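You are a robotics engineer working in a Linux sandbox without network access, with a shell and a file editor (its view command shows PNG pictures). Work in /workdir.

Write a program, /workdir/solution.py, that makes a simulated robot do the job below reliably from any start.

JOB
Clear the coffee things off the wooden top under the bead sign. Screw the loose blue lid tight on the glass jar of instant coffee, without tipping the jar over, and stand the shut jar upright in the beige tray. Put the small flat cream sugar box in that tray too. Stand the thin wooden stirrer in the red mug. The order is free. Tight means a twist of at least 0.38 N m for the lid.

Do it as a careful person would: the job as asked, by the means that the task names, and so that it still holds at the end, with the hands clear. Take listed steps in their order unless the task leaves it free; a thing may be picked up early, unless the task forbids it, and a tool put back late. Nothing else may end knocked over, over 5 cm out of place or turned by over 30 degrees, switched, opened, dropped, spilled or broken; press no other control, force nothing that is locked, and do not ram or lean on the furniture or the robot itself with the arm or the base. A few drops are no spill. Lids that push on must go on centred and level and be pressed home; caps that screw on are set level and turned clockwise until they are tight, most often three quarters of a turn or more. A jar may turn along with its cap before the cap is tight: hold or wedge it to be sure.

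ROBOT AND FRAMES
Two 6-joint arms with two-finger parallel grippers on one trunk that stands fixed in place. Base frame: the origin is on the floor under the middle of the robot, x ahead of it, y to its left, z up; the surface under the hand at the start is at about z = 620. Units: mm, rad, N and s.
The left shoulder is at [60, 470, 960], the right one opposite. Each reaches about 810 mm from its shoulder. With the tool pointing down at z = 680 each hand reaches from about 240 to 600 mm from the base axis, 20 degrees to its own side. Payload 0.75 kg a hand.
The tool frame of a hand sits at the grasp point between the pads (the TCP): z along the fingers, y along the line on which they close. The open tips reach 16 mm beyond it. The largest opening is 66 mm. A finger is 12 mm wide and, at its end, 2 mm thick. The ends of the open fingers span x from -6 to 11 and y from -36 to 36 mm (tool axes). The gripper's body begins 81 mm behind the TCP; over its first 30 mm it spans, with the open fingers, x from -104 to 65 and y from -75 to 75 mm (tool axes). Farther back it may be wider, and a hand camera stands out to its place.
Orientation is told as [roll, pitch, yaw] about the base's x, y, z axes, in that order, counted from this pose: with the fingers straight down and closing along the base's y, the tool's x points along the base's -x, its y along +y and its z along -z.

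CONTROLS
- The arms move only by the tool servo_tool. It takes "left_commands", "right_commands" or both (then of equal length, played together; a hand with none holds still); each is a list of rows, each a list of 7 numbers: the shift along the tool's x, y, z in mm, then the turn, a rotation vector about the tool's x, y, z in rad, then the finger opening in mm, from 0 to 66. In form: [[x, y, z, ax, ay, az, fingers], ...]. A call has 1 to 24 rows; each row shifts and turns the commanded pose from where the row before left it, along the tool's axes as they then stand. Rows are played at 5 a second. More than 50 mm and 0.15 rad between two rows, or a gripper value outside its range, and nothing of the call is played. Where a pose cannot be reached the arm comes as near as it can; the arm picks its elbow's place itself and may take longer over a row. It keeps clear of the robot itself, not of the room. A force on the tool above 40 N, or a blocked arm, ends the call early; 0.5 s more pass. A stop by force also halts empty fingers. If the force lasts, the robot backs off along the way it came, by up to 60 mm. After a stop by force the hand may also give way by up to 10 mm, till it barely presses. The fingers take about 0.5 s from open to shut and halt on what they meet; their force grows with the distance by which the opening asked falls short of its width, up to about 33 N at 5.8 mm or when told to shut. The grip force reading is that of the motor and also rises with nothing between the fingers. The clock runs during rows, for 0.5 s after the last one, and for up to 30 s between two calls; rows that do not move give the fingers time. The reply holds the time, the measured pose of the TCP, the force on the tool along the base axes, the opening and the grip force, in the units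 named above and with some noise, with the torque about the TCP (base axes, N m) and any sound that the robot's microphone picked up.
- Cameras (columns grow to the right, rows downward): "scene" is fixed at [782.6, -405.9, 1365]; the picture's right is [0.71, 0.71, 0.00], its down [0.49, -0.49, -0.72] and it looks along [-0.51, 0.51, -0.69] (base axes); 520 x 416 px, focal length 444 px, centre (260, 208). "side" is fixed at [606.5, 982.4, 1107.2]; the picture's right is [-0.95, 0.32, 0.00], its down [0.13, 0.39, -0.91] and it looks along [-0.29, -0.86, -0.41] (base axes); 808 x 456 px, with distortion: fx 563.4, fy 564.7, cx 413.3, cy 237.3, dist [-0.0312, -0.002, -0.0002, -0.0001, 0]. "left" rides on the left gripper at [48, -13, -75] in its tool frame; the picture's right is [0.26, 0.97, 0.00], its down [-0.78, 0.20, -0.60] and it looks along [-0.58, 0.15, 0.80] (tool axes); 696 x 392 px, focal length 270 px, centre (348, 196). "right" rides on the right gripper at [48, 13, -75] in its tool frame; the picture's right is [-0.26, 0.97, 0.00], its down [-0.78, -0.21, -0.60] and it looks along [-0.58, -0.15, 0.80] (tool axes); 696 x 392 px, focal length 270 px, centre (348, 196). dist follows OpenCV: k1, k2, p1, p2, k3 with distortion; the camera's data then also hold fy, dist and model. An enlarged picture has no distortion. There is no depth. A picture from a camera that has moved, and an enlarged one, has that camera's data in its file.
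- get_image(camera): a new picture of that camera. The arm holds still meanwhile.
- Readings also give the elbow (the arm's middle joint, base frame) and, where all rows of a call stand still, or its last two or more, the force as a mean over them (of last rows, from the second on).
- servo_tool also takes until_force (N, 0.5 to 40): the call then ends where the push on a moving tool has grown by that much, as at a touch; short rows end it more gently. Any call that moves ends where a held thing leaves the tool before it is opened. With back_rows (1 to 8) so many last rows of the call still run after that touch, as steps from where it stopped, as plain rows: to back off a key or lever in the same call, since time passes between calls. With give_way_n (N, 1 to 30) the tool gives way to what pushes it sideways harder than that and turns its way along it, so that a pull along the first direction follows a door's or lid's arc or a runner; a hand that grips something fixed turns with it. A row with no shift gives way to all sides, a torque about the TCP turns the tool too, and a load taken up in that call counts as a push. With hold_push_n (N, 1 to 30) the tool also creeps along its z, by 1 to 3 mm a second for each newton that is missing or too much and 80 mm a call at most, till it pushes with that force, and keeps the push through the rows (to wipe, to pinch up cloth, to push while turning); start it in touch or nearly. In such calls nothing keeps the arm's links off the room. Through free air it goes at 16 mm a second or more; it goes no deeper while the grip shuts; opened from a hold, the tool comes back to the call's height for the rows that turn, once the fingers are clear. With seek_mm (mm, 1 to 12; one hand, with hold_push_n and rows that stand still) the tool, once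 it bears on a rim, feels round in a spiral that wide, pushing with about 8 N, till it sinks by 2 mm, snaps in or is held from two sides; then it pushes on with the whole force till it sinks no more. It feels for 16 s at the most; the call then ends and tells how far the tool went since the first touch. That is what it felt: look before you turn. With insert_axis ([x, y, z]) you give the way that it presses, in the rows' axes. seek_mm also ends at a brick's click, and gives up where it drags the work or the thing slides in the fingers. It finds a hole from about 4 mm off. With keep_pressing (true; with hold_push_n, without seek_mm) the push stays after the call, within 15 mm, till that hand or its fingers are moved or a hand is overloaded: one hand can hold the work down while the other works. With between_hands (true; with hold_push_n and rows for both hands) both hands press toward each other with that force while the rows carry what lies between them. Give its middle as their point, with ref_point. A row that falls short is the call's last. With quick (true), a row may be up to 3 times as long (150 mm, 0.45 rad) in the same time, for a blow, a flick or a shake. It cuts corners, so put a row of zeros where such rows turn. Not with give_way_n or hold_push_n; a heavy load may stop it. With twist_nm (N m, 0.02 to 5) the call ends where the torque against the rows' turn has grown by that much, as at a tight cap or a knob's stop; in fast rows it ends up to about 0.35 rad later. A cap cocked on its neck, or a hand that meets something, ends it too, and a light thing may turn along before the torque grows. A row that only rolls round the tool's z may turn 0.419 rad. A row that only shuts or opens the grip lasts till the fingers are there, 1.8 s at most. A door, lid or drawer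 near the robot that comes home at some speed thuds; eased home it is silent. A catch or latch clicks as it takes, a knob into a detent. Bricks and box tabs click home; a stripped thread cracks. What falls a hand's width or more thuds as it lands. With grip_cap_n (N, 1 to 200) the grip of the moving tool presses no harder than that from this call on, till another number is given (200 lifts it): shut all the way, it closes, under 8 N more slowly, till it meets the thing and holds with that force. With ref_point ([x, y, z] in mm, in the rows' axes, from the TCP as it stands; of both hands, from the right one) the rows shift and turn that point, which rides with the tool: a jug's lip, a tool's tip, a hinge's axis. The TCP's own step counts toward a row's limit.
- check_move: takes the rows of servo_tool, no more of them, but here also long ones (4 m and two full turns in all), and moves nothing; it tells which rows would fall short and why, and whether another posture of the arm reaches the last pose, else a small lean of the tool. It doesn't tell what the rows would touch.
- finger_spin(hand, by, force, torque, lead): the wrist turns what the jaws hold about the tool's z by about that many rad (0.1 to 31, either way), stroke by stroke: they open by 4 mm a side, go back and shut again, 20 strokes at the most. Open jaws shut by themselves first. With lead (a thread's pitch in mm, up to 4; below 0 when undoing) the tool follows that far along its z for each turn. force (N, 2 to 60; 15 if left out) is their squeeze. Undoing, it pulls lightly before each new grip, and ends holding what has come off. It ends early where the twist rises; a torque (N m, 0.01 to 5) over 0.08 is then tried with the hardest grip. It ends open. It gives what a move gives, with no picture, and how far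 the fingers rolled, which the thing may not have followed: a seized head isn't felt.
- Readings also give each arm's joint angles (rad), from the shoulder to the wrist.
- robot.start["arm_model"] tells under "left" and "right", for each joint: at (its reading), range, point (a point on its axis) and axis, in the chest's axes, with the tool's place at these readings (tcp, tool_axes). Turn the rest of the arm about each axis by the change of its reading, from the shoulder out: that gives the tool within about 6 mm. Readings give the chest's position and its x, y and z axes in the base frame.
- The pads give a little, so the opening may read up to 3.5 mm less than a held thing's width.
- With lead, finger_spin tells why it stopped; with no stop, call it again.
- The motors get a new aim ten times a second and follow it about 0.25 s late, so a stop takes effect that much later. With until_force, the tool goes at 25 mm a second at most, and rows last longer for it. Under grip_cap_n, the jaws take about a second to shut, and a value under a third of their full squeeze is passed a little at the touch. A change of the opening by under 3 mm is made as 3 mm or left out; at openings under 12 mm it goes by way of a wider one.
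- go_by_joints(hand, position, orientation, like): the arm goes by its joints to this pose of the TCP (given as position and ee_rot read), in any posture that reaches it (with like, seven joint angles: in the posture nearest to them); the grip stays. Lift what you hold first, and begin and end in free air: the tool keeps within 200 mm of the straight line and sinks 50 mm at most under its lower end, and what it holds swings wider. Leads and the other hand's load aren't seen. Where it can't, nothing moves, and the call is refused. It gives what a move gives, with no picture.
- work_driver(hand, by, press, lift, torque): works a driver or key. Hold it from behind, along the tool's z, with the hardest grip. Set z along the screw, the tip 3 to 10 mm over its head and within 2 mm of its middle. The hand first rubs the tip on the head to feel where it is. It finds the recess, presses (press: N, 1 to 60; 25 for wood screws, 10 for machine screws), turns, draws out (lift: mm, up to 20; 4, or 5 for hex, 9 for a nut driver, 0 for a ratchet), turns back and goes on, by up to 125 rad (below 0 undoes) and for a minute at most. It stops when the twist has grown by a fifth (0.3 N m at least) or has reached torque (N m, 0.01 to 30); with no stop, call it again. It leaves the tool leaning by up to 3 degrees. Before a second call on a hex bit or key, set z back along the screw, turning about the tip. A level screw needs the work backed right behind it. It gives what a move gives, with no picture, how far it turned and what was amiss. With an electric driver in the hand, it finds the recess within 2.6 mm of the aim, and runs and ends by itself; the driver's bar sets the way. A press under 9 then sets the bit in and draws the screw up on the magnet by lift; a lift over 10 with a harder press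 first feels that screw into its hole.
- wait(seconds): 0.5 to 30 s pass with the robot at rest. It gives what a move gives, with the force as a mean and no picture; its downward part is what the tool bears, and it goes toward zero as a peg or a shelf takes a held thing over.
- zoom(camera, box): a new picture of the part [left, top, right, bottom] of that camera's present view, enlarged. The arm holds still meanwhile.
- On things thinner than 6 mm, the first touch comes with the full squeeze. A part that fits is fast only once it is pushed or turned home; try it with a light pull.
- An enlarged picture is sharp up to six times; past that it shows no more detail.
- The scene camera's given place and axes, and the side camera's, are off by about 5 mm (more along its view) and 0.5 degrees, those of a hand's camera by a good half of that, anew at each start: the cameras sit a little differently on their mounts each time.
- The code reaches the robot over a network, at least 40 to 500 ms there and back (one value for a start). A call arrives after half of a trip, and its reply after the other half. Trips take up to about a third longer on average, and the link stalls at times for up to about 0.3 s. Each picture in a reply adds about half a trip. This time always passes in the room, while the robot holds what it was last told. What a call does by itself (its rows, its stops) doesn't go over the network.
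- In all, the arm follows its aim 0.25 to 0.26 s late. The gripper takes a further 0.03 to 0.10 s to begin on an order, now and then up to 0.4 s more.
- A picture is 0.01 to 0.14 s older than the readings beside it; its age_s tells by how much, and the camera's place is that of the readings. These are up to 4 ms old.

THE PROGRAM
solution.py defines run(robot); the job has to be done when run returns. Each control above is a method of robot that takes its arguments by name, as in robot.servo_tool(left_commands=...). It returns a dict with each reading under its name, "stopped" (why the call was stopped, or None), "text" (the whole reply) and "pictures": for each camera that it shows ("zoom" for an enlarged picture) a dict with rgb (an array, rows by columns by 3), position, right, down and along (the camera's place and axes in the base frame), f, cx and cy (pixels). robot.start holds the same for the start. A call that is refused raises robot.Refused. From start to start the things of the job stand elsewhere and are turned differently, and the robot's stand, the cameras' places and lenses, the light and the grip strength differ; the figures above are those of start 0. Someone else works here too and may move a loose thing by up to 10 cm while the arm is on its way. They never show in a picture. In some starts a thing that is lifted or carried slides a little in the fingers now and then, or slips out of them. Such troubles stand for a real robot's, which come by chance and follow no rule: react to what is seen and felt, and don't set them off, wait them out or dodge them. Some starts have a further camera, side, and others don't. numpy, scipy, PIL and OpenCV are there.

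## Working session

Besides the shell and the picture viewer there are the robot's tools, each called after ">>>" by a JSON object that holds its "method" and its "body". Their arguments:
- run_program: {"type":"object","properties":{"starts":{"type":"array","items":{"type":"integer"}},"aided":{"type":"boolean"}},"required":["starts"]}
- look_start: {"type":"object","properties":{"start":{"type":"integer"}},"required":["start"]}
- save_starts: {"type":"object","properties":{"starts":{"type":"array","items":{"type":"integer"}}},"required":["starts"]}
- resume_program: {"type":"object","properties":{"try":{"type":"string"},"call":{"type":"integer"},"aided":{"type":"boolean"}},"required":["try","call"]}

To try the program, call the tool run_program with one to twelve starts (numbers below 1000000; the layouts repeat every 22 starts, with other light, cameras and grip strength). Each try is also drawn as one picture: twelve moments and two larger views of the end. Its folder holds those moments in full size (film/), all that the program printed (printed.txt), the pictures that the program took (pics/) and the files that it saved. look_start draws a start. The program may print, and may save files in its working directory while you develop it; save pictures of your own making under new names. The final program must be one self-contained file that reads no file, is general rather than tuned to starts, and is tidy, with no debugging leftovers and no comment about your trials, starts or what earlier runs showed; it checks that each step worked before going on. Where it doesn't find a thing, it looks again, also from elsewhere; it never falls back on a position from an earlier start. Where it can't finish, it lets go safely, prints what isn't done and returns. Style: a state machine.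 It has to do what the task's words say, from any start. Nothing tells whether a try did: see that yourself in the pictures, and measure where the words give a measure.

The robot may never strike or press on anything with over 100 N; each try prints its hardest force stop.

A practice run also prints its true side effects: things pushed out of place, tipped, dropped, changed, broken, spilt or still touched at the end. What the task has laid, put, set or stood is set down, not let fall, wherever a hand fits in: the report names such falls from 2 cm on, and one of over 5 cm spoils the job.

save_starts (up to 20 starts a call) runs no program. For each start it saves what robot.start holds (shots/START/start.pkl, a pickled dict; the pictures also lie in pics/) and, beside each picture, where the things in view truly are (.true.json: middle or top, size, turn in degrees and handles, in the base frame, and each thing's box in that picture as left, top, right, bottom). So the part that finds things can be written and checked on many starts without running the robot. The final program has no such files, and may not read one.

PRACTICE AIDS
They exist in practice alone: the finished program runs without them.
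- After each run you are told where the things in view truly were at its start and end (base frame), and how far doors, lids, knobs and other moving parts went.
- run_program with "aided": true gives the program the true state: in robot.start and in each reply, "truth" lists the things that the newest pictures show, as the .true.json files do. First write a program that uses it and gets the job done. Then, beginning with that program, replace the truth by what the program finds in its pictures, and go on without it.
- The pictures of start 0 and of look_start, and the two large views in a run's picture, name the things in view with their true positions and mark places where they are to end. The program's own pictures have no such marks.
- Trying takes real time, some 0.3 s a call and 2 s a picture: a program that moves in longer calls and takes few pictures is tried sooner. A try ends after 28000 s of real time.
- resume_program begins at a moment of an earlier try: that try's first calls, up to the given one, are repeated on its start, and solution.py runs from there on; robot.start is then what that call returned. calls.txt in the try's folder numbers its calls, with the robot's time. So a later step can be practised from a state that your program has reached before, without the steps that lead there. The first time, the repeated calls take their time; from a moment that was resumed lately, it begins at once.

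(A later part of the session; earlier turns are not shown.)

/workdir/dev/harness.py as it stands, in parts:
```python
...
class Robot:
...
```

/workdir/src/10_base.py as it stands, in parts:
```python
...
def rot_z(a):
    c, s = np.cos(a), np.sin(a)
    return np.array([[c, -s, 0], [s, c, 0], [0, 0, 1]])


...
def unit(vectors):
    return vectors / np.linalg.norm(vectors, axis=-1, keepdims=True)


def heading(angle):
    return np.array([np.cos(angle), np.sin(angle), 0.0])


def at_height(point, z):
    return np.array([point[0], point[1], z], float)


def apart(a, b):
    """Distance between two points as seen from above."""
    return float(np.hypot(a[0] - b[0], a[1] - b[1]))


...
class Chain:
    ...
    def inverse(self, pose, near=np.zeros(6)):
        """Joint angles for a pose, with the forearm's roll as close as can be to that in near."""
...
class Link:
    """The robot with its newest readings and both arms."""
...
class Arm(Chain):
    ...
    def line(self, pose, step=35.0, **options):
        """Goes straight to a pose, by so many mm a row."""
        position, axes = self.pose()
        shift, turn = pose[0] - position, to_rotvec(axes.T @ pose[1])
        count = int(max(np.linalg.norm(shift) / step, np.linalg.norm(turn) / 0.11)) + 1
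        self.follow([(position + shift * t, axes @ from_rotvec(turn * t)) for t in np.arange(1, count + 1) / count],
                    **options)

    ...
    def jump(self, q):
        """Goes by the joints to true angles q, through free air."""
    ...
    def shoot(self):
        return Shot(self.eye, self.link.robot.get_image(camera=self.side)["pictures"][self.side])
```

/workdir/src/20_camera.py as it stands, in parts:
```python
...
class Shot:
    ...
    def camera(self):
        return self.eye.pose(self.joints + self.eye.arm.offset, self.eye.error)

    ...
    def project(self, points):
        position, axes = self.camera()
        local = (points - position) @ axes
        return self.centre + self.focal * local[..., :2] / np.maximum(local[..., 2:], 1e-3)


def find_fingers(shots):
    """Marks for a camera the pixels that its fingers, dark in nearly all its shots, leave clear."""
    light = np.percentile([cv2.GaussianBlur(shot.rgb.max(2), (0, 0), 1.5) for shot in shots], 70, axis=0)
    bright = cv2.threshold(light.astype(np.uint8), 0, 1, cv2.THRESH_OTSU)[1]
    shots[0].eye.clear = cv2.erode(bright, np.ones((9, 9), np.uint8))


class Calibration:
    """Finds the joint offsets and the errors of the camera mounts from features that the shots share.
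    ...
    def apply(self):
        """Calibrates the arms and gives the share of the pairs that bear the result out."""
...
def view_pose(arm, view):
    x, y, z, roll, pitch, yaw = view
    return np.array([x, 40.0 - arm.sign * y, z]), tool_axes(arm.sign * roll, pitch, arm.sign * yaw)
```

>>> {"method": "run_program", "body": {"starts": [0,1,2,3,4,5,6,7,8,9,10], "aided": true}}

```text
start 0: the program ran to its end; ended at 42 s after 34 calls; force stops 0; side effects: none; picture: runs/039_start0/film.png
truly, at the start (base frame, mm): coffee jar middle [256.0, 176.0, 701.0], turned 21.0 degrees; wooden stirrer middle [470.0, -134.0, 622.0], turned -174.0 degrees; staff mug0 top [362.0, -33.0, 626.0], turned -2.0 degrees; finished work tray top [361.0, 405.0, 622.0], turned -40.0 degrees; sugar box middle [619.0, 189.0, 626.0], turned -34.0 degrees; mug middle [381.0, -34.0, 668.0], turned -2.0 degrees; lid middle [310.0, 60.0, 633.0], turned -90.0 degrees; finished work tray middle [361.0, 405.0, 640.0], turned -40.0 degrees
truly, at the end (base frame, mm): coffee jar middle [256.0, 176.0, 701.0], turned 21.0 degrees; wooden stirrer middle [470.0, -134.0, 622.0], turned -174.0 degrees; staff mug0 top [362.0, -33.0, 626.0], turned -2.0 degrees; finished work tray top [361.0, 405.0, 622.0], turned -40.0 degrees; sugar box middle [619.0, 189.0, 626.0], turned -34.0 degrees; finished work tray middle [361.0, 405.0, 640.0], turned -40.0 degrees; capsule machine crank middle [580.0, -530.0, 901.0], turned to 0.0 degrees (shut 0.0, open 1110.0); hopper capsule middle [649.0, -470.0, 1065.0], turned -91.0 degrees; mug middle [381.0, -34.0, 668.0], turned -2.0 degrees; hopper capsule middle [700.0, -470.0, 1065.0], turned -90.0 degrees
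truly, parts that move: capsule machine crank turns from 0 (shut) to 1110 (open) degrees: 0 at the start, 0 to 0 on the way, 0 at the end; top right small parts cabinet drawer slides from 0 (shut) to 125 (open) mm: 0 at the start, 0 to 0 on the way, 0 at the end; top third small parts cabinet drawer slides from 0 (shut) to 125 (open) mm: 0 at the start, 0 to 0 on the way, 0 at the end; second top left small parts cabinet drawer slides from 0 (shut) to 125 (open) mm: 0 at the start, 0 to 0 on the way, 0 at the end; second right small parts cabinet drawer slides from 0 (shut) to 125 (open) mm: 0 at the start, 0 to 0 on the way, 0 at the end; second top right small parts cabinet drawer slides from 0 (shut) to 125 (open) mm: 0 at the start, 0 to 0 on the way, 0 at the end; second top third small parts cabinet drawer slides from 0 (shut) to 125 (open) mm: 0 at the start, 0 to 0 on the way, 0 at the end; second second third small parts cabinet drawer slides from 0 (shut) to 125 (open) mm: 0 at the start, 0 to 0 on the way, 0 at the end

start 1: the program ran to its end; ended at 44 s after 34 calls; force stops 0; side effects: none; picture: runs/039_start1/film.png
truly, at the start (base frame, mm): coffee jar middle [311.0, 96.0, 701.0], turned -14.0 degrees; wooden stirrer middle [384.0, -304.0, 622.0], turned -149.0 degrees; staff mug0 top [543.0, -69.0, 626.0], turned 9.0 degrees; finished work tray top [365.0, 383.0, 622.0], turned -51.0 degrees; sugar box middle [445.0, -9.0, 626.0], turned 93.0 degrees; lid middle [310.0, -40.0, 633.0], turned -90.0 degrees; mug middle [561.0, -66.0, 668.0], turned 9.0 degrees; finished work tray middle [365.0, 383.0, 640.0], turned -51.0 degrees
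truly, at the end (base frame, mm): coffee jar middle [311.0, 96.0, 701.0], turned -14.0 degrees; wooden stirrer middle [384.0, -304.0, 622.0], turned -149.0 degrees; staff mug0 top [543.0, -69.0, 626.0], turned 9.0 degrees; finished work tray top [365.0, 383.0, 622.0], turned -51.0 degrees; sugar box middle [445.0, -9.0, 626.0], turned 93.0 degrees; finished work tray middle [365.0, 383.0, 640.0], turned -51.0 degrees; lid middle [310.0, -40.0, 633.0], turned -90.0 degrees
truly, parts that move: top third small parts cabinet drawer slides from 0 (shut) to 125 (open) mm: 0 at the start, 0 to 0 on the way, 0 at the end; top right small parts cabinet drawer slides from 0 (shut) to 125 (open) mm: 0 at the start, 0 to 0 on the way, 0 at the end; top second small parts cabinet drawer slides from 0 (shut) to 125 (open) mm: 0 at the start, 0 to 0 on the way, 0 at the end; capsule machine crank turns from 0 (shut) to 1110 (open) degrees: 0 at the start, 0 to 0 on the way, 0 at the end; top left small parts cabinet drawer slides from 0 (shut) to 125 (open) mm: 0 at the start, 0 to 0 on the way, 0 at the end; second top right small parts cabinet drawer slides from 0 (shut) to 125 (open) mm: 0 at the start, 0 to 0 on the way, 0 at the end

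start 2: the program ran to its end; ended at 42 s after 34 calls; force stops 0; side effects: none; picture: runs/039_start2/film.png
truly, at the start (base frame, mm): coffee jar middle [358.0, 73.0, 701.0], turned 113.0 degrees; wooden stirrer middle [415.0, -317.0, 622.0], turned 93.0 degrees; staff mug0 top [574.0, -128.0, 626.0], turned -92.0 degrees; finished work tray top [454.0, 354.0, 622.0], turned -40.0 degrees; sugar box middle [516.0, 97.0, 626.0], turned 170.0 degrees; lid middle [360.0, -90.0, 633.0], turned -90.0 degrees; mug middle [573.0, -147.0, 668.0], turned -92.0 degrees; finished work tray middle [454.0, 354.0, 640.0], turned -40.0 degrees; button middle [836.0, 311.0, 853.0], turned 131.0 degrees; round bead middle [837.0, 375.0, 860.0], turned -122.0 degrees; button middle [836.0, 277.0, 853.0], turned -105.0 degrees; round bead middle [837.0, 408.0, 860.0], turned 114.0 degrees; star charm middle [835.0, 215.0, 853.0], turned 148.0 degrees; round bead middle [836.0, 311.0, 787.0], turned 63.0 degrees; round bead middle [837.0, 278.0, 787.0], turned -173.0 degrees; star charm middle [837.0, 179.0, 853.0], turned -88.0 degrees
truly, at the end (base frame, mm): coffee jar middle [358.0, 73.0, 701.0], turned 113.0 degrees; wooden stirrer middle [415.0, -317.0, 622.0], turned 93.0 degrees; staff mug0 top [574.0, -128.0, 626.0], turned -92.0 degrees; finished work tray top [454.0, 354.0, 622.0], turned -40.0 degrees; sugar box middle [516.0, 97.0, 626.0], turned 170.0 degrees; finished work tray middle [454.0, 354.0, 640.0], turned -40.0 degrees; lid middle [360.0, -90.0, 633.0], turned -90.0 degrees
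truly, parts that move: second top second small parts cabinet drawer slides from 0 (shut) to 125 (open) mm: 0 at the start, 0 to 0 on the way, 0 at the end; second top third small parts cabinet drawer slides from 0 (shut) to 125 (open) mm: 0 at the start, 0 to 0 on the way, 0 at the end; top plan chest drawer slides from 0 (shut) to 613 (open) mm: 0 at the start, 0 to 0 on the way, 0 at the end; top left small parts cabinet drawer slides from 0 (shut) to 125 (open) mm: 0 at the start, 0 to 0 on the way, 0 at the end; capsule machine crank turns from 0 (shut) to 1110 (open) degrees: 0 at the start, 0 to 0 on the way, 0 at the end; second top right small parts cabinet drawer slides from 0 (shut) to 125 (open) mm: 0 at the start, 0 to 0 on the way, 0 at the end

start 3: the program ran to its end; ended at 48 s after 34 calls; force stops 0; side effects: none; picture: runs/039_start3/film.png
truly, at the start (base frame, mm): coffee jar middle [301.0, 68.0, 701.0], turned 172.0 degrees; wooden stirrer middle [320.0, -324.0, 622.0], turned 104.0 degrees; staff mug0 top [596.0, -153.0, 626.0], turned -156.0 degrees; finished work tray top [515.0, 318.0, 622.0], turned -59.0 degrees; sugar box middle [411.0, 107.0, 626.0], turned 85.0 degrees; lid middle [310.0, -40.0, 633.0], turned -90.0 degrees; mug middle [579.0, -161.0, 668.0], turned -156.0 degrees; finished work tray middle [515.0, 318.0, 640.0], turned -59.0 degrees; letter T bead middle [786.0, -165.0, 859.0], turned -98.0 degrees; letter T bead middle [786.0, -199.0, 859.0], turned -62.0 degrees; letter S bead middle [787.0, -102.0, 859.0], turned -62.0 degrees; letter S bead middle [786.0, -68.0, 859.0], turned -98.0 degrees; letter U bead middle [786.0, -262.0, 859.0], turned -98.0 degrees; star charm middle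 [785.0, 265.0, 853.0], turned 148.0 degrees; star charm middle [787.0, 229.0, 853.0], turned -88.0 degrees; button middle [786.0, 327.0, 853.0], turned -105.0 degrees
truly, at the end (base frame, mm): coffee jar middle [301.0, 68.0, 701.0], turned 172.0 degrees; wooden stirrer middle [320.0, -324.0, 622.0], turned 104.0 degrees; staff mug0 top [596.0, -153.0, 626.0], turned -156.0 degrees; finished work tray top [515.0, 318.0, 622.0], turned -59.0 degrees; sugar box middle [411.0, 107.0, 626.0], turned 85.0 degrees; finished work tray middle [515.0, 318.0, 640.0], turned -59.0 degrees; lid middle [310.0, -40.0, 633.0], turned -90.0 degrees; capsule machine crank middle [580.0, -630.0, 901.0], turned to 0.0 degrees (shut 0.0, open 1110.0)
truly, parts that move: top third small parts cabinet drawer slides from 0 (shut) to 125 (open) mm: 0 at the start, 0 to 0 on the way, 0 at the end; top right small parts cabinet drawer slides from 0 (shut) to 125 (open) mm: 0 at the start, 0 to 0 on the way, 0 at the end; top second small parts cabinet drawer slides from 0 (shut) to 125 (open) mm: 0 at the start, 0 to 0 on the way, 0 at the end; second top third small parts cabinet drawer slides from 0 (shut) to 125 (open) mm: 0 at the start, 0 to 0 on the way, 0 at the end; top plan chest drawer slides from 0 (shut) to 613 (open) mm: 0 at the start, 0 to 0 on the way, 0 at the end; second top second small parts cabinet drawer slides from 0 (shut) to 125 (open) mm: 0 at the start, 0 to 0 on the way, 0 at the end; second third small parts cabinet drawer slides from 0 (shut) to 125 (open) mm: 0 at the start, 0 to 0 on the way, 0 at the end; capsule machine crank turns from 0 (shut) to 1110 (open) degrees: 0 at the start, 0 to 0 on the way, 0 at the end

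start 4: the program ran to its end; ended at 41 s after 34 calls; force stops 0; side effects: none; picture: runs/039_start4/film.png
truly, at the start (base frame, mm): coffee jar middle [343.0, 34.0, 701.0], turned 71.0 degrees; wooden stirrer middle [373.0, -408.0, 622.0], turned 46.0 degrees; staff mug0 top [592.0, -178.0, 626.0], turned 38.0 degrees; finished work tray top [418.0, 325.0, 622.0], turned 40.0 degrees; sugar box middle [488.0, -57.0, 626.0], turned 15.0 degrees; lid middle [310.0, -140.0, 633.0], turned -90.0 degrees; finished work tray middle [418.0, 325.0, 640.0], turned 40.0 degrees; mug middle [607.0, -167.0, 668.0], turned 38.0 degrees; star charm middle [787.0, 129.0, 853.0], turned -88.0 degrees; star charm middle [785.0, 165.0, 853.0], turned 148.0 degrees; round bead middle [787.0, 67.0, 860.0], turned 165.0 degrees; round bead middle [787.0, 33.0, 860.0], turned -71.0 degrees; button middle [787.0, 227.0, 853.0], turned -105.0 degrees; button middle [787.0, 261.0, 853.0], turned 131.0 degrees; button middle [787.0, 130.0, 780.0], turned -156.0 degrees; button middle [787.0, 164.0, 780.0], turned 80.0 degrees
truly, at the end (base frame, mm): coffee jar middle [343.0, 34.0, 701.0], turned 71.0 degrees; wooden stirrer middle [373.0, -408.0, 622.0], turned 46.0 degrees; staff mug0 top [592.0, -178.0, 626.0], turned 38.0 degrees; finished work tray top [418.0, 325.0, 622.0], turned 40.0 degrees; sugar box middle [488.0, -57.0, 626.0], turned 15.0 degrees; lid middle [310.0, -140.0, 633.0], turned -90.0 degrees; finished work tray middle [418.0, 325.0, 640.0], turned 40.0 degrees
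truly, parts that move: top second small parts cabinet drawer slides from 0 (shut) to 125 (open) mm: 0 at the start, 0 to 0 on the way, 0 at the end; top third small parts cabinet drawer slides from 0 (shut) to 125 (open) mm: 0 at the start, 0 to 0 on the way, 0 at the end; top left small parts cabinet drawer slides from 0 (shut) to 125 (open) mm: 0 at the start, 0 to 0 on the way, 0 at the end; second second small parts cabinet drawer slides from 0 (shut) to 125 (open) mm: 0 at the start, 0 to 0 on the way, 0 at the end; second third small parts cabinet drawer slides from 0 (shut) to 125 (open) mm: 0 at the start, 0 to 0 on the way, 0 at the end; second left small parts cabinet drawer slides from 0 (shut) to 125 (open) mm: 0 at the start, 0 to 0 on the way, 0 at the end; second top second small parts cabinet drawer slides from 0 (shut) to 125 (open) mm: 0 at the start, 0 to 0 on the way, 0 at the end; second top left small parts cabinet drawer slides from 0 (shut) to 125 (open) mm: 0 at the start, 0 to 0 on the way, 0 at the end

start 5: the program ran to its end; ended at 37 s after 34 calls; force stops 0; side effects: none; picture: runs/039_start5/film.png
truly, at the start (base frame, mm): coffee jar middle [264.0, 69.0, 701.0], turned -71.0 degrees; wooden stirrer middle [283.0, -276.0, 622.0], turned -175.0 degrees; staff mug0 top [449.0, -234.0, 626.0], turned -150.0 degrees; finished work tray top [544.0, 359.0, 622.0], turned 80.0 degrees; sugar box middle [506.0, 61.0, 626.0], turned -153.0 degrees; lid middle [310.0, -40.0, 633.0], turned -90.0 degrees; mug middle [433.0, -243.0, 668.0], turned -150.0 degrees
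truly, at the end (base frame, mm): coffee jar middle [264.0, 69.0, 701.0], turned -71.0 degrees; wooden stirrer middle [283.0, -276.0, 622.0], turned -175.0 degrees; staff mug0 top [449.0, -234.0, 626.0], turned -150.0 degrees; finished work tray top [544.0, 359.0, 622.0], turned 80.0 degrees; sugar box middle [506.0, 61.0, 626.0], turned -153.0 degrees; mug middle [433.0, -243.0, 668.0], turned -150.0 degrees; lid middle [310.0, -40.0, 633.0], turned -90.0 degrees; capsule machine crank middle [580.0, -630.0, 901.0], turned to 0.0 degrees (shut 0.0, open 1110.0); hopper capsule middle [649.0, -569.0, 1065.0], turned -91.0 degrees; finished work tray middle [544.0, 359.0, 640.0], turned 80.0 degrees
truly, parts that move: top third small parts cabinet drawer slides from 0 (shut) to 125 (open) mm: 0 at the start, 0 to 0 on the way, 0 at the end; top right small parts cabinet drawer slides from 0 (shut) to 125 (open) mm: 0 at the start, 0 to 0 on the way, 0 at the end; top second small parts cabinet drawer slides from 0 (shut) to 125 (open) mm: 0 at the start, 0 to 0 on the way, 0 at the end; top plan chest drawer slides from 0 (shut) to 613 (open) mm: 0 at the start, 0 to 0 on the way, 0 at the end; second top third small parts cabinet drawer slides from 0 (shut) to 125 (open) mm: 0 at the start, 0 to 0 on the way, 0 at the end; second top second small parts cabinet drawer slides from 0 (shut) to 125 (open) mm: 0 at the start, 0 to 0 on the way, 0 at the end; second second second small parts cabinet drawer slides from 0 (shut) to 125 (open) mm: 0 at the start, 0 to 0 on the way, 0 at the end; capsule machine crank turns from 0 (shut) to 1110 (open) degrees: 0 at the start, 0 to 0 on the way, 0 at the end

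start 6: the program ran to its end; ended at 37 s after 34 calls; force stops 0; side effects: none; picture: runs/039_start6/film.png
truly, at the start (base frame, mm): coffee jar middle [373.0, 69.0, 701.0], turned 120.0 degrees; wooden stirrer middle [443.0, -253.0, 622.0], turned -151.0 degrees; staff mug0 top [523.0, -54.0, 626.0], turned -56.0 degrees; finished work tray top [461.0, 395.0, 622.0], turned -115.0 degrees; sugar box middle [485.0, 128.0, 626.0], turned 1.0 degrees; finished work tray middle [461.0, 395.0, 640.0], turned -115.0 degrees; lid middle [310.0, -40.0, 633.0], turned -90.0 degrees; mug middle [533.0, -70.0, 668.0], turned -56.0 degrees; star charm middle [785.0, 265.0, 853.0], turned 148.0 degrees; button middle [787.0, 327.0, 853.0], turned -105.0 degrees; star charm middle [787.0, 229.0, 853.0], turned -88.0 degrees; button middle [787.0, 361.0, 853.0], turned 131.0 degrees; round bead middle [787.0, 167.0, 860.0], turned 165.0 degrees; round bead middle [787.0, 424.0, 860.0], turned -122.0 degrees; round bead middle [787.0, 327.0, 787.0], turned -173.0 degrees; button middle [787.0, 264.0, 780.0], turned 80.0 degrees
truly, at the end (base frame, mm): coffee jar middle [373.0, 69.0, 701.0], turned 120.0 degrees; wooden stirrer middle [443.0, -253.0, 622.0], turned -151.0 degrees; staff mug0 top [523.0, -54.0, 626.0], turned -56.0 degrees; finished work tray top [461.0, 395.0, 622.0], turned -115.0 degrees; sugar box middle [485.0, 128.0, 626.0], turned 1.0 degrees; finished work tray middle [461.0, 395.0, 640.0], turned -115.0 degrees; lid middle [310.0, -40.0, 633.0], turned -90.0 degrees; capsule machine crank middle [580.0, -630.0, 901.0], turned to 0.0 degrees (shut 0.0, open 1110.0)
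truly, parts that move: top third small parts cabinet drawer slides from 0 (shut) to 125 (open) mm: 0 at the start, 0 to 0 on the way, 0 at the end; top right small parts cabinet drawer slides from 0 (shut) to 125 (open) mm: 0 at the start, 0 to 0 on the way, 0 at the end; top second small parts cabinet drawer slides from 0 (shut) to 125 (open) mm: 0 at the start, 0 to 0 on the way, 0 at the end; second third small parts cabinet drawer slides from 0 (shut) to 125 (open) mm: 0 at the start, 0 to 0 on the way, 0 at the end; capsule machine crank turns from 0 (shut) to 1110 (open) degrees: 0 at the start, 0 to 0 on the way, 0 at the end; top left small parts cabinet drawer slides from 0 (shut) to 125 (open) mm: 0 at the start, 0 to 0 on the way, 0 at the end; second second small parts cabinet drawer slides from 0 (shut) to 125 (open) mm: 0 at the start, 0 to 0 on the way, 0 at the end; second top right small parts cabinet drawer slides from 0 (shut) to 125 (open) mm: 0 at the start, 0 to 0 on the way, 0 at the end

start 7: the program ran to its end; ended at 37 s after 34 calls; force stops 0; side effects: none; picture: runs/039_start7/film.png
truly, at the start (base frame, mm): coffee jar middle [359.0, 121.0, 701.0], turned -57.0 degrees; wooden stirrer middle [363.0, -198.0, 622.0], turned -90.0 degrees; staff mug0 top [487.0, -182.0, 626.0], turned 106.0 degrees; finished work tray top [455.0, 340.0, 622.0], turned 85.0 degrees; sugar box middle [559.0, 120.0, 626.0], turned 110.0 degrees; finished work tray middle [455.0, 340.0, 640.0], turned 85.0 degrees; lid middle [360.0, 10.0, 633.0], turned -90.0 degrees; mug middle [482.0, -164.0, 668.0], turned 106.0 degrees
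truly, at the end (base frame, mm): coffee jar middle [359.0, 121.0, 701.0], turned -57.0 degrees; wooden stirrer middle [363.0, -198.0, 622.0], turned -90.0 degrees; staff mug0 top [487.0, -182.0, 626.0], turned 106.0 degrees; finished work tray top [455.0, 340.0, 622.0], turned 85.0 degrees; sugar box middle [559.0, 120.0, 626.0], turned 110.0 degrees; mug middle [482.0, -164.0, 668.0], turned 106.0 degrees; finished work tray middle [455.0, 340.0, 640.0], turned 85.0 degrees
truly, parts that move: top right small parts cabinet drawer slides from 0 (shut) to 125 (open) mm: 0 at the start, 0 to 0 on the way, 0 at the end; top third small parts cabinet drawer slides from 0 (shut) to 125 (open) mm: 0 at the start, 0 to 0 on the way, 0 at the end; top plan chest drawer slides from 0 (shut) to 613 (open) mm: 0 at the start, 0 to 0 on the way, 0 at the end; capsule machine crank turns from 0 (shut) to 1110 (open) degrees: 0 at the start, 0 to 0 on the way, 0 at the end; top second small parts cabinet drawer slides from 0 (shut) to 125 (open) mm: 0 at the start, 0 to 0 on the way, 0 at the end

start 8: the program ran to its end; ended at 42 s after 34 calls; force stops 0; side effects: none; picture: runs/039_start8/film.png
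truly, at the start (base frame, mm): coffee jar middle [335.0, 101.0, 701.0], turned 24.0 degrees; wooden stirrer middle [317.0, -241.0, 622.0], turned -18.0 degrees; staff mug0 top [443.0, -109.0, 626.0], turned -177.0 degrees; finished work tray top [363.0, 309.0, 622.0], turned -176.0 degrees; sugar box middle [606.0, 177.0, 626.0], turned 5.0 degrees; lid middle [310.0, -40.0, 633.0], turned -90.0 degrees; mug middle [424.0, -110.0, 668.0], turned -177.0 degrees; button middle [786.0, 361.0, 853.0], turned 131.0 degrees; button middle [786.0, 327.0, 853.0], turned -105.0 degrees; round bead middle [787.0, 425.0, 860.0], turned -122.0 degrees; round bead middle [787.0, 458.0, 860.0], turned 114.0 degrees; star charm middle [785.0, 265.0, 853.0], turned 148.0 degrees; finished work tray middle [363.0, 309.0, 640.0], turned -176.0 degrees; star charm middle [787.0, 229.0, 853.0], turned -88.0 degrees; round bead middle [786.0, 361.0, 787.0], turned 63.0 degrees; round bead middle [787.0, 328.0, 787.0], turned -173.0 degrees
truly, at the end (base frame, mm): coffee jar middle [335.0, 101.0, 701.0], turned 24.0 degrees; wooden stirrer middle [317.0, -241.0, 622.0], turned -18.0 degrees; staff mug0 top [443.0, -109.0, 626.0], turned -177.0 degrees; finished work tray top [363.0, 309.0, 622.0], turned -176.0 degrees; sugar box middle [606.0, 177.0, 626.0], turned 5.0 degrees; finished work tray middle [363.0, 309.0, 640.0], turned -176.0 degrees; mug middle [424.0, -110.0, 668.0], turned -177.0 degrees; lid middle [310.0, -40.0, 633.0], turned -90.0 degrees
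truly, parts that move: top third small parts cabinet drawer slides from 0 (shut) to 125 (open) mm: 0 at the start, 0 to 0 on the way, 0 at the end; top right small parts cabinet drawer slides from 0 (shut) to 125 (open) mm: 0 at the start, 0 to 0 on the way, 0 at the end; second top second small parts cabinet drawer slides from 0 (shut) to 125 (open) mm: 0 at the start, 0 to 0 on the way, 0 at the end; second top third small parts cabinet drawer slides from 0 (shut) to 125 (open) mm: 0 at the start, 0 to 0 on the way, 0 at the end; second third small parts cabinet drawer slides from 0 (shut) to 125 (open) mm: 0 at the start, 0 to 0 on the way, 0 at the end; capsule machine crank turns from 0 (shut) to 1110 (open) degrees: 0 at the start, 0 to 0 on the way, 0 at the end; top second small parts cabinet drawer slides from 0 (shut) to 125 (open) mm: 0 at the start, 0 to 0 on the way, 0 at the end; top left small parts cabinet drawer slides from 0 (shut) to 125 (open) mm: 0 at the start, 0 to 0 on the way, 0 at the end

start 9: the program ran to its end; ended at 48 s after 34 calls; force stops 0; side effects: none; picture: runs/039_start9/film.png
truly, at the start (base frame, mm): coffee jar middle [465.0, 99.0, 701.0], turned -27.0 degrees; wooden stirrer middle [372.0, -286.0, 622.0], turned 78.0 degrees; staff mug0 top [506.0, -170.0, 626.0], turned 11.0 degrees; finished work tray top [393.0, 353.0, 622.0], turned 123.0 degrees; sugar box middle [446.0, 6.0, 626.0], turned 84.0 degrees; mug middle [524.0, -166.0, 668.0], turned 11.0 degrees; lid middle [310.0, -40.0, 633.0], turned -90.0 degrees; finished work tray middle [393.0, 353.0, 640.0], turned 123.0 degrees; letter S bead middle [786.0, -103.0, 859.0], turned -62.0 degrees; letter T bead middle [786.0,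 -166.0, 859.0], turned -98.0 degrees; letter S bead middle [786.0, -69.0, 859.0], turned -98.0 degrees; letter T bead middle [786.0, -200.0, 859.0], turned -62.0 degrees; letter R bead middle [786.0, -6.0, 859.0], turned -62.0 degrees; letter M bead middle [786.0, -103.0, 786.0], turned -62.0 degrees; letter N bead middle [786.0, -166.0, 786.0], turned -98.0 degrees; letter M bead middle [786.0, -69.0, 786.0], turned -98.0 degrees
truly, at the end (base frame, mm): coffee jar middle [465.0, 99.0, 701.0], turned -27.0 degrees; wooden stirrer middle [372.0, -286.0, 622.0], turned 78.0 degrees; staff mug0 top [506.0, -170.0, 626.0], turned 11.0 degrees; finished work tray top [393.0, 353.0, 622.0], turned 123.0 degrees; sugar box middle [446.0, 6.0, 626.0], turned 84.0 degrees; finished work tray middle [393.0, 353.0, 640.0], turned 123.0 degrees; mug middle [524.0, -166.0, 668.0], turned 11.0 degrees; lid middle [310.0, -40.0, 633.0], turned -90.0 degrees; capsule machine crank middle [580.0, -630.0, 901.0], turned to 0.0 degrees (shut 0.0, open 1110.0)
truly, parts that move: top third small parts cabinet drawer slides from 0 (shut) to 125 (open) mm: 0 at the start, 0 to 0 on the way, 0 at the end; top right small parts cabinet drawer slides from 0 (shut) to 125 (open) mm: 0 at the start, 0 to 0 on the way, 0 at the end; top second small parts cabinet drawer slides from 0 (shut) to 125 (open) mm: 0 at the start, 0 to 0 on the way, 0 at the end; top left small parts cabinet drawer slides from 0 (shut) to 125 (open) mm: 0 at the start, 0 to 0 on the way, 0 at the end; second top right small parts cabinet drawer slides from 0 (shut) to 125 (open) mm: 0 at the start, 0 to 0 on the way, 0 at the end; capsule machine crank turns from 0 (shut) to 1110 (open) degrees: 0 at the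 start, 0 to 0 on the way, 0 at the end

start 10: the program ran to its end; ended at 46 s after 34 calls; force stops 0; side effects: none; picture: runs/039_start10/film.png
truly, at the start (base frame, mm): coffee jar middle [447.0, -24.0, 701.0], turned 7.0 degrees; wooden stirrer middle [393.0, -355.0, 622.0], turned -34.0 degrees; staff mug0 top [596.0, -254.0, 626.0], turned 30.0 degrees; finished work tray top [452.0, 247.0, 622.0], turned 126.0 degrees; sugar box middle [541.0, -117.0, 626.0], turned -107.0 degrees; lid middle [310.0, -140.0, 633.0], turned -90.0 degrees; mug middle [612.0, -245.0, 668.0], turned 30.0 degrees; letter T bead middle [786.0, -265.0, 859.0], turned -98.0 degrees; letter T bead middle [786.0, -299.0, 859.0], turned -62.0 degrees; letter S bead middle [787.0, -202.0, 859.0], turned -62.0 degrees; letter S bead middle [786.0, -168.0, 859.0], turned -98.0 degrees; letter U bead middle [786.0, -362.0, 859.0], turned -98.0 degrees; letter U bead middle [786.0, -397.0, 859.0], turned -62.0 degrees; finished work tray middle [452.0, 247.0, 640.0], turned 126.0 degrees; letter R bead middle [786.0, -105.0, 859.0], turned -62.0 degrees; letter N bead middle [787.0, -266.0, 786.0], turned -98.0 degrees
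truly, at the end (base frame, mm): coffee jar middle [447.0, -24.0, 701.0], turned 7.0 degrees; wooden stirrer middle [393.0, -355.0, 622.0], turned -34.0 degrees; staff mug0 top [596.0, -254.0, 626.0], turned 30.0 degrees; finished work tray top [452.0, 247.0, 622.0], turned 126.0 degrees; sugar box middle [541.0, -117.0, 626.0], turned -107.0 degrees; lid middle [310.0, -140.0, 633.0], turned -90.0 degrees; finished work tray middle [452.0, 247.0, 640.0], turned 126.0 degrees
truly, parts that move: top second small parts cabinet drawer slides from 0 (shut) to 125 (open) mm: 0 at the start, 0 to 0 on the way, 0 at the end; top plan chest drawer slides from 0 (shut) to 613 (open) mm: 0 at the start, 0 to 0 on the way, 0 at the end; second top left small parts cabinet drawer slides from 0 (shut) to 125 (open) mm: 0 at the start, 0 to 0 on the way, 0 at the end; second top second small parts cabinet drawer slides from 0 (shut) to 125 (open) mm: 0 at the start, 0 to 0 on the way, 0 at the end; second second left small parts cabinet drawer slides from 0 (shut) to 125 (open) mm: 0 at the start, 0 to 0 on the way, 0 at the end; top left small parts cabinet drawer slides from 0 (shut) to 125 (open) mm: 0 at the start, 0 to 0 on the way, 0 at the end; second top third small parts cabinet drawer slides from 0 (shut) to 125 (open) mm: 0 at the start, 0 to 0 on the way, 0 at the end; second top right small parts cabinet drawer slides from 0 (shut) to 125 (open) mm: 0 at the start, 0 to 0 on the way, 0 at the end
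```

```bash
cd /workdir
cat > dev/survey.py <<'EOF'
import sys; sys.path.insert(0,'/workdir/dev')
import harness, numpy as np, pickle, os, time
np.set_printoptions(precision=2,suppress=True,linewidth=200)
M=harness.load()
def load(run,fresh=False):
    robot=harness.Robot(None,run); link=M.Link(robot); shots=[]
    for k,view in enumerate(M.VIEWS):
        for arm in link.arms:
            pose=M.view_pose(arm,view)
            if k==0: arm.jump(arm.inverse(pose))
            arm.line(pose,rest=1)
        shots+=[arm.shoot() for arm in link.arms]
    for arm in link.arms: M.find_fingers([s for s in shots if s.eye is arm.eye])
    f=f'/workdir/runs/{run}/cal.pkl'
    if fresh or not os.path.exists(f):
        t=time.time(); C=M.Calibration(link.arms,shots); share=C.apply(); print(run,'pairs',len(C.pairs),'share %.2f'%share,'t %.1f'%(time.time()-t))
        for a in link.arms: print('   ',a.side,(a.offset*1e3).round(1),a.eye.error[:3].round(1),(a.eye.error[3:]*1e3).round(1),'clear %.2f'%a.eye.clear.mean(),'bias',(a.bias*1e3).round(0).astype(int).tolist())
        pickle.dump(C.unknowns,open(f,'wb'))
    for arm,(o,e) in zip(link.arms,pickle.load(open(f,'rb')).reshape(2,2,6)): arm.offset,arm.eye.error=o,e
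    return link,shots,robot.truth
if __name__=='__main__':
    for s in range(11): load(f'039_start{s}',True)
EOF
python3 dev/survey.py
```

```text
039_start0 pairs 4689 share 0.83 t 3.9
    left [-13.3   0.1   1.2  21.7  14.4 -50.4] [-1.7  0.4  1.8] [ 2.6 -4.6  0.8] clear 0.63 bias [[-2, 1, 2, 1, 0, -3], [-2, 0, -1, 0, -3, 2]]
    right [ -4.9  -0.8   0.1  35.6  -5.3 -21.7] [-2.9 -2.6 -0.8] [-4.8  4.8 -0.1] clear 0.66 bias [[-2, -2, 0, -4, -1, 1], [2, -5, 7, 1, 3, 3]]
039_start1 pairs 6060 share 0.87 t 4.2
    left [-27.3  -1.4   0.2  50.2  49.7  45.9] [-1.2  1.3  0.1] [ 1.7 -0.3 -0.8] clear 0.65 bias [[-3, -1, 4, -2, -1, -4], [-1, -7, 5, 0, -4, 0]]
    right [ 4.9 -2.4  1.4 25.6 -9.  29. ] [-1.6 -4.4  3.9] [ 0.5 -1.1  1. ] clear 0.67 bias [[-1, -1, 2, 1, 0, -2], [-2, 0, 4, 1, -3, 3]]
039_start2 pairs 5225 share 0.86 t 4.1
    left [  1.5  -6.9  -0.8  12.5 -13.6 -12.9] [-1.4  2.7  0.5] [ 4.6  2.2 -0.1] clear 0.63 bias [[-1, -1, 0, -6, 0, 0], [2, -1, 1, 1, -1, 3]]
    right [ 13.7   3.7  -2.9 -60.7 -30.1 -82.9] [ 3.3 -0.4  2.8] [ 7.3  4.7 -1.1] clear 0.66 bias [[-1, -6, 4, -5, -4, 0], [5, -2, 8, 2, -2, 3]]
039_start3 pairs 5631 share 0.89 t 4.2
    left [ 32.8   3.3   3.4 -54.8 -32.1 -57. ] [-1.4  2.6  2.3] [ 2.8 -6.9  0.6] clear 0.62 bias [[-2, 1, 0, -2, 0, 1], [3, -5, 4, 1, 0, 0]]
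    right [-17.9 -12.7   6.4  27.7  68.2   4.3] [-1.6 -0.5  2.7] [-5.   1.   0.1] clear 0.67 bias [[1, -2, 2, -2, -1, 1], [2, -3, 5, 0, 3, 0]]
039_start4 pairs 5613 share 0.85 t 3.8
    left [-11.7  13.8  -8.3  23.1   4.1  26.8] [ 1.5  2.4 -3.3] [-2.5  1.8 -0.7] clear 0.65 bias [[-1, -2, 2, 0, -3, -3], [0, -2, 4, 2, -1, 0]]
    right [-0.7  9.5 -4.9 19.  -4.1 20.8] [ 3.3 -0.7 -1. ] [-2.4 -1.7  0.5] clear 0.65 bias [[0, 1, -1, -3, 4, 1], [1, -1, -2, -1, 0, 3]]
039_start5 pairs 4929 share 0.79 t 3.7
    left [ 23.6   6.6  -4.1 -17.3 -38.5  38.5] [-2.  -0.3 -0.4] [-0.4 -2.5 -0.5] clear 0.64 bias [[0, 0, 0, -1, 2, -1], [4, -4, 0, 2, 2, 5]]
    right [  1.9   6.6   1.7 -75.7  36.6   1.2] [-0.   1.8  0.6] [ 0.5 -3.8 -0.2] clear 0.64 bias [[4, -4, 1, 2, 1, -2], [2, -3, 4, 1, 2, 3]]
039_start6 pairs 4907 share 0.81 t 3.6
    left [-11.2  -2.5   6.   21.5  24.8  17.2] [ 2.8 -2.5 -1.1] [-4.7 -2.3 -0. ] clear 0.63 bias [[-2, -4, 0, -7, 0, -1], [4, -2, 5, 2, -1, 3]]
    right [ 20.6   3.9  -3.6 -55.5  37.7  48.2] [ 1.   1.7 -3.4] [-3.9 -2.1  0.6] clear 0.64 bias [[-1, 1, 2, 0, -1, -6], [1, -2, 3, 0, -6, 3]]
039_start7 pairs 6310 share 0.88 t 4.3
    left [ 10.6  -0.4   5.6 -14.8  13.   51.3] [-5.1  0.1 -0. ] [-2.   0.8 -0.6] clear 0.65 bias [[2, 1, 0, -1, 4, 4], [5, -3, -2, 0, 2, 5]]
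    right [-24.8  -4.7   9.   67.   19.4   5.8] [ 0.4 -3.   1.2] [2.  2.6 0.5] clear 0.68 bias [[1, -1, 1, -3, 0, 2], [1, -3, 2, 1, -1, 2]]
039_start8 pairs 4721 share 0.82 t 3.9
    left [ 17.2   3.9  -3.8 -74.6   1.8  -6.1] [ 2.1 -3.4 -2.8] [-7.5  0.5  0.5] clear 0.61 bias [[-2, -3, -2, 0, 1, -2], [-1, 0, 4, 2, 2, 0]]
    right [  9.3   5.9  -1.8  -3.2 -47.1   5.7] [-4.4 -2.5 -2.3] [-3.3 -0.2  0.3] clear 0.65 bias [[-1, 0, 1, 1, 1, -2], [-3, -2, 3, 1, 1, 2]]
039_start9 pairs 5307 share 0.88 t 3.5
    left [-5.5 -0.1 -5.3 55.7 25.9 75.4] [ 2.1  2.4 -5. ] [ 7.8 -2.9 -1.6] clear 0.61 bias [[1, 1, -2, -2, -1, 1], [0, -3, 4, 0, 0, 4]]
    right [-10.1  -0.1  -0.   14.9  47.8  45.3] [2.7 2.3 1.4] [0.8 5.1 0.5] clear 0.63 bias [[1, -2, 3, 0, -3, -2], [-2, -2, 5, 1, 0, 3]]
039_start10 pairs 4654 share 0.83 t 3.2
    left [ 11.5  -3.   -3.7 -42.9  12.1  23.1] [ 1.5 -0.9 -0.1] [-5.3 -0.1 -0.3] clear 0.64 bias [[-3, 0, 1, 0, 2, -1], [1, 1, -2, 1, 0, 4]]
    right [ 27.6   1.4  -0.4 -77.8 -32.9 -93.4] [0.2 3.5 2.3] [ 2.2  0.4 -1.9] clear 0.62 bias [[-1, -2, 0, -3, -1, -3], [0, -2, 8, 1, -1, 2]]
```

```bash
cd /workdir; cat > dev/colours.py <<'EOF'
from survey import *
import cv2
def sample(shot,pts,img):
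    uv=shot.project(pts).astype(np.float32); uv=uv.reshape(-1,uv.shape[-2],2)
    ok=cv2.remap(shot.eye.clear,uv,None,cv2.INTER_NEAREST,borderValue=0)>0
    return cv2.remap(img,uv,None,cv2.INTER_LINEAR),ok
X,Y=np.meshgrid(np.arange(720,200,-2.),np.arange(600,-500,-2.),indexing='ij')
tiles=[]; stats={}
for s in range(11):
    link,shots,T=load(f'039_start{s}')
    P=np.dstack([X,Y,X*0+623]); reg=(X>300)&(X<680)&(abs(Y)<280)
    line=f'{s} '
    for arm in link.arms:
        v=[]; per=[]
        for sh in shots:
            if sh.eye is arm.eye:
                c,ok=sample(sh,P,sh.rgb); v.append(c[ok&reg]); per.append(int(np.median(c[ok&reg][:,1])) if (ok&reg).sum()>500 else 0)
        arm.eye.wood=np.median(np.vstack(v),0); line+=f'{arm.eye.wood.astype(int)} {per} '
    print(line)
    st=[]
    for sh in shots:
        img=np.log((sh.rgb.astype(np.float32)+4)/(sh.eye.wood+4).astype(np.float32))
        c,ok=sample(sh,P,img); c[~ok]=np.nan; st.append(c)
        def grab(name,pts):
            c,ok=sample(sh,pts[None],img)
            if ok.mean()>.9: c=c[ok]; stats.setdefault(name,[]).append(np.median(np.c_[c.mean(1),c[:,0]-c[:,1],c[:,1]-c[:,2]],0))
        def loc(t,xs,ys,z):
            g=np.array([[x,y,0] for x in xs for y in ys],float); return g@M.rot_z(np.radians(t['yaw'])).T+[*t['centre'][:2],z]
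        L=np.linspace
        grab('lid',loc(T['lid'],L(-18,18,5),L(-18,18,5),646)); grab('stirrer',loc(T['wooden stirrer'],L(-55,55,15),L(-1,1,2),624))
        grab('beside',loc(T['wooden stirrer'],L(-55,55,15),[-14,14],620))
        grab('box',loc(T['sugar box'],L(-14,14,7),L(-24,24,9),632)); grab('tray',loc(T['finished work tray'],L(-80,80,7),L(-50,50,9),622))
        grab('jar',loc(T['coffee jar'],[0,1],[0,1],730))
        t=T['mug']; c=np.array(t['centre'])-19*M.heading(np.radians(t['yaw'])); d=M.unit(M.at_height(sh.camera()[0]-c,0)); 
        if M.apart(sh.camera()[0],c)>150: grab('mug',np.array([M.at_height(c+39*d,z) for z in L(640,700,9)]))
    m=np.nanmedian(st,0); tiles.append(np.nan_to_num(np.exp(m)*[150,150,150]).clip(0,255).astype(np.uint8)[:,:,::-1])
for k,v in stats.items(): print(k,len(v),np.percentile(v,[5,25,50,75,95],axis=0).T.tolist().__class__ and np.percentile(v,[5,25,50,75,95],axis=0).T.round(2).tolist())
cv2.imwrite('dev/t.png',np.vstack([np.hstack((tiles+[tiles[0]*0])[i:i+3]) for i in range(0,12,3)]))
EOF
python3 -W ignore dev/colours.py
```

```text
0 [235 198 171] [202, 180, 202, 206, 205, 211, 200, 192] [207 173 149] [191, 165, 182, 166, 161, 184, 171, 169] 
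1 [215 189 166] [193, 176, 185, 198, 192, 190, 185, 204] [215 190 169] [185, 186, 186, 204, 192, 190, 195, 192] 
2 [208 172 142] [163, 160, 191, 173, 199, 168, 169, 182] [220 173 140] [167, 172, 165, 183, 165, 194, 186, 173] 
3 [203 172 143] [185, 162, 165, 179, 157, 179, 180, 173] [207 177 151] [167, 169, 173, 175, 178, 193, 191, 177] 
4 [186 163 141] [152, 169, 164, 149, 161, 171, 156, 171] [211 177 153] [183, 173, 178, 170, 186, 166, 188, 174] 
5 [224 196 176] [201, 188, 188, 209, 203, 205, 198, 193] [209 185 171] [190, 188, 189, 183, 192, 194, 177, 175] 
6 [222 194 178] [195, 195, 182, 200, 200, 202, 196, 189] [196 170 152] [168, 170, 173, 180, 174, 173, 168, 163] 
7 [193 169 150] [173, 169, 170, 170, 187, 182, 161, 171] [211 180 156] [185, 175, 184, 181, 177, 193, 186, 173] 
8 [208 183 168] [173, 173, 187, 189, 178, 183, 192, 191] [224 198 189] [197, 191, 191, 213, 191, 206, 201, 203] 
9 [194 155 130] [158, 144, 156, 176, 155, 169, 150, 158] [187 154 127] [147, 149, 159, 160, 174, 149, 139, 179] 
10 [204 179 151] [188, 174, 169, 164, 167, 184, 192, 180] [221 183 151] [184, 189, 181, 172, 160, 189, 179, 196] 
lid 60 [[-0.56, -0.45, -0.38, -0.31, -0.21], [-0.57, -0.52, -0.45, -0.41, -0.08], [-0.71, -0.68, -0.62, -0.58, -0.17]]
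box 81 [[0.07, 0.14, 0.17, 0.21, 0.3], [-0.14, -0.12, -0.11, -0.1, -0.09], [-0.08, -0.07, -0.06, -0.06, -0.05]]
tray 62 [[0.06, 0.12, 0.15, 0.18, 0.25], [-0.12, -0.1, -0.09, -0.09, -0.09], [-0.01, 0.0, 0.01, 0.02, 0.03]]
jar 68 [[-0.97, -0.76, -0.6, -0.48, -0.28], [-0.13, -0.1, -0.07, -0.04, 0.02], [-0.2, -0.15, -0.12, -0.07, -0.03]]
mug 80 [[-0.79, -0.7, -0.64, -0.56, -0.42], [0.3, 0.49, 0.59, 0.66, 0.69], [0.03, 0.05, 0.06, 0.07, 0.08]]
stirrer 70 [[-0.1, -0.02, 0.03, 0.08, 0.12], [-0.06, -0.04, -0.03, -0.02, 0.0], [-0.03, 0.01, 0.03, 0.05, 0.06]]
beside 69 [[-0.09, -0.02, 0.02, 0.06, 0.14], [-0.04, -0.02, -0.01, 0.0, 0.02], [-0.03, -0.02, -0.01, 0.01, 0.02]]
```

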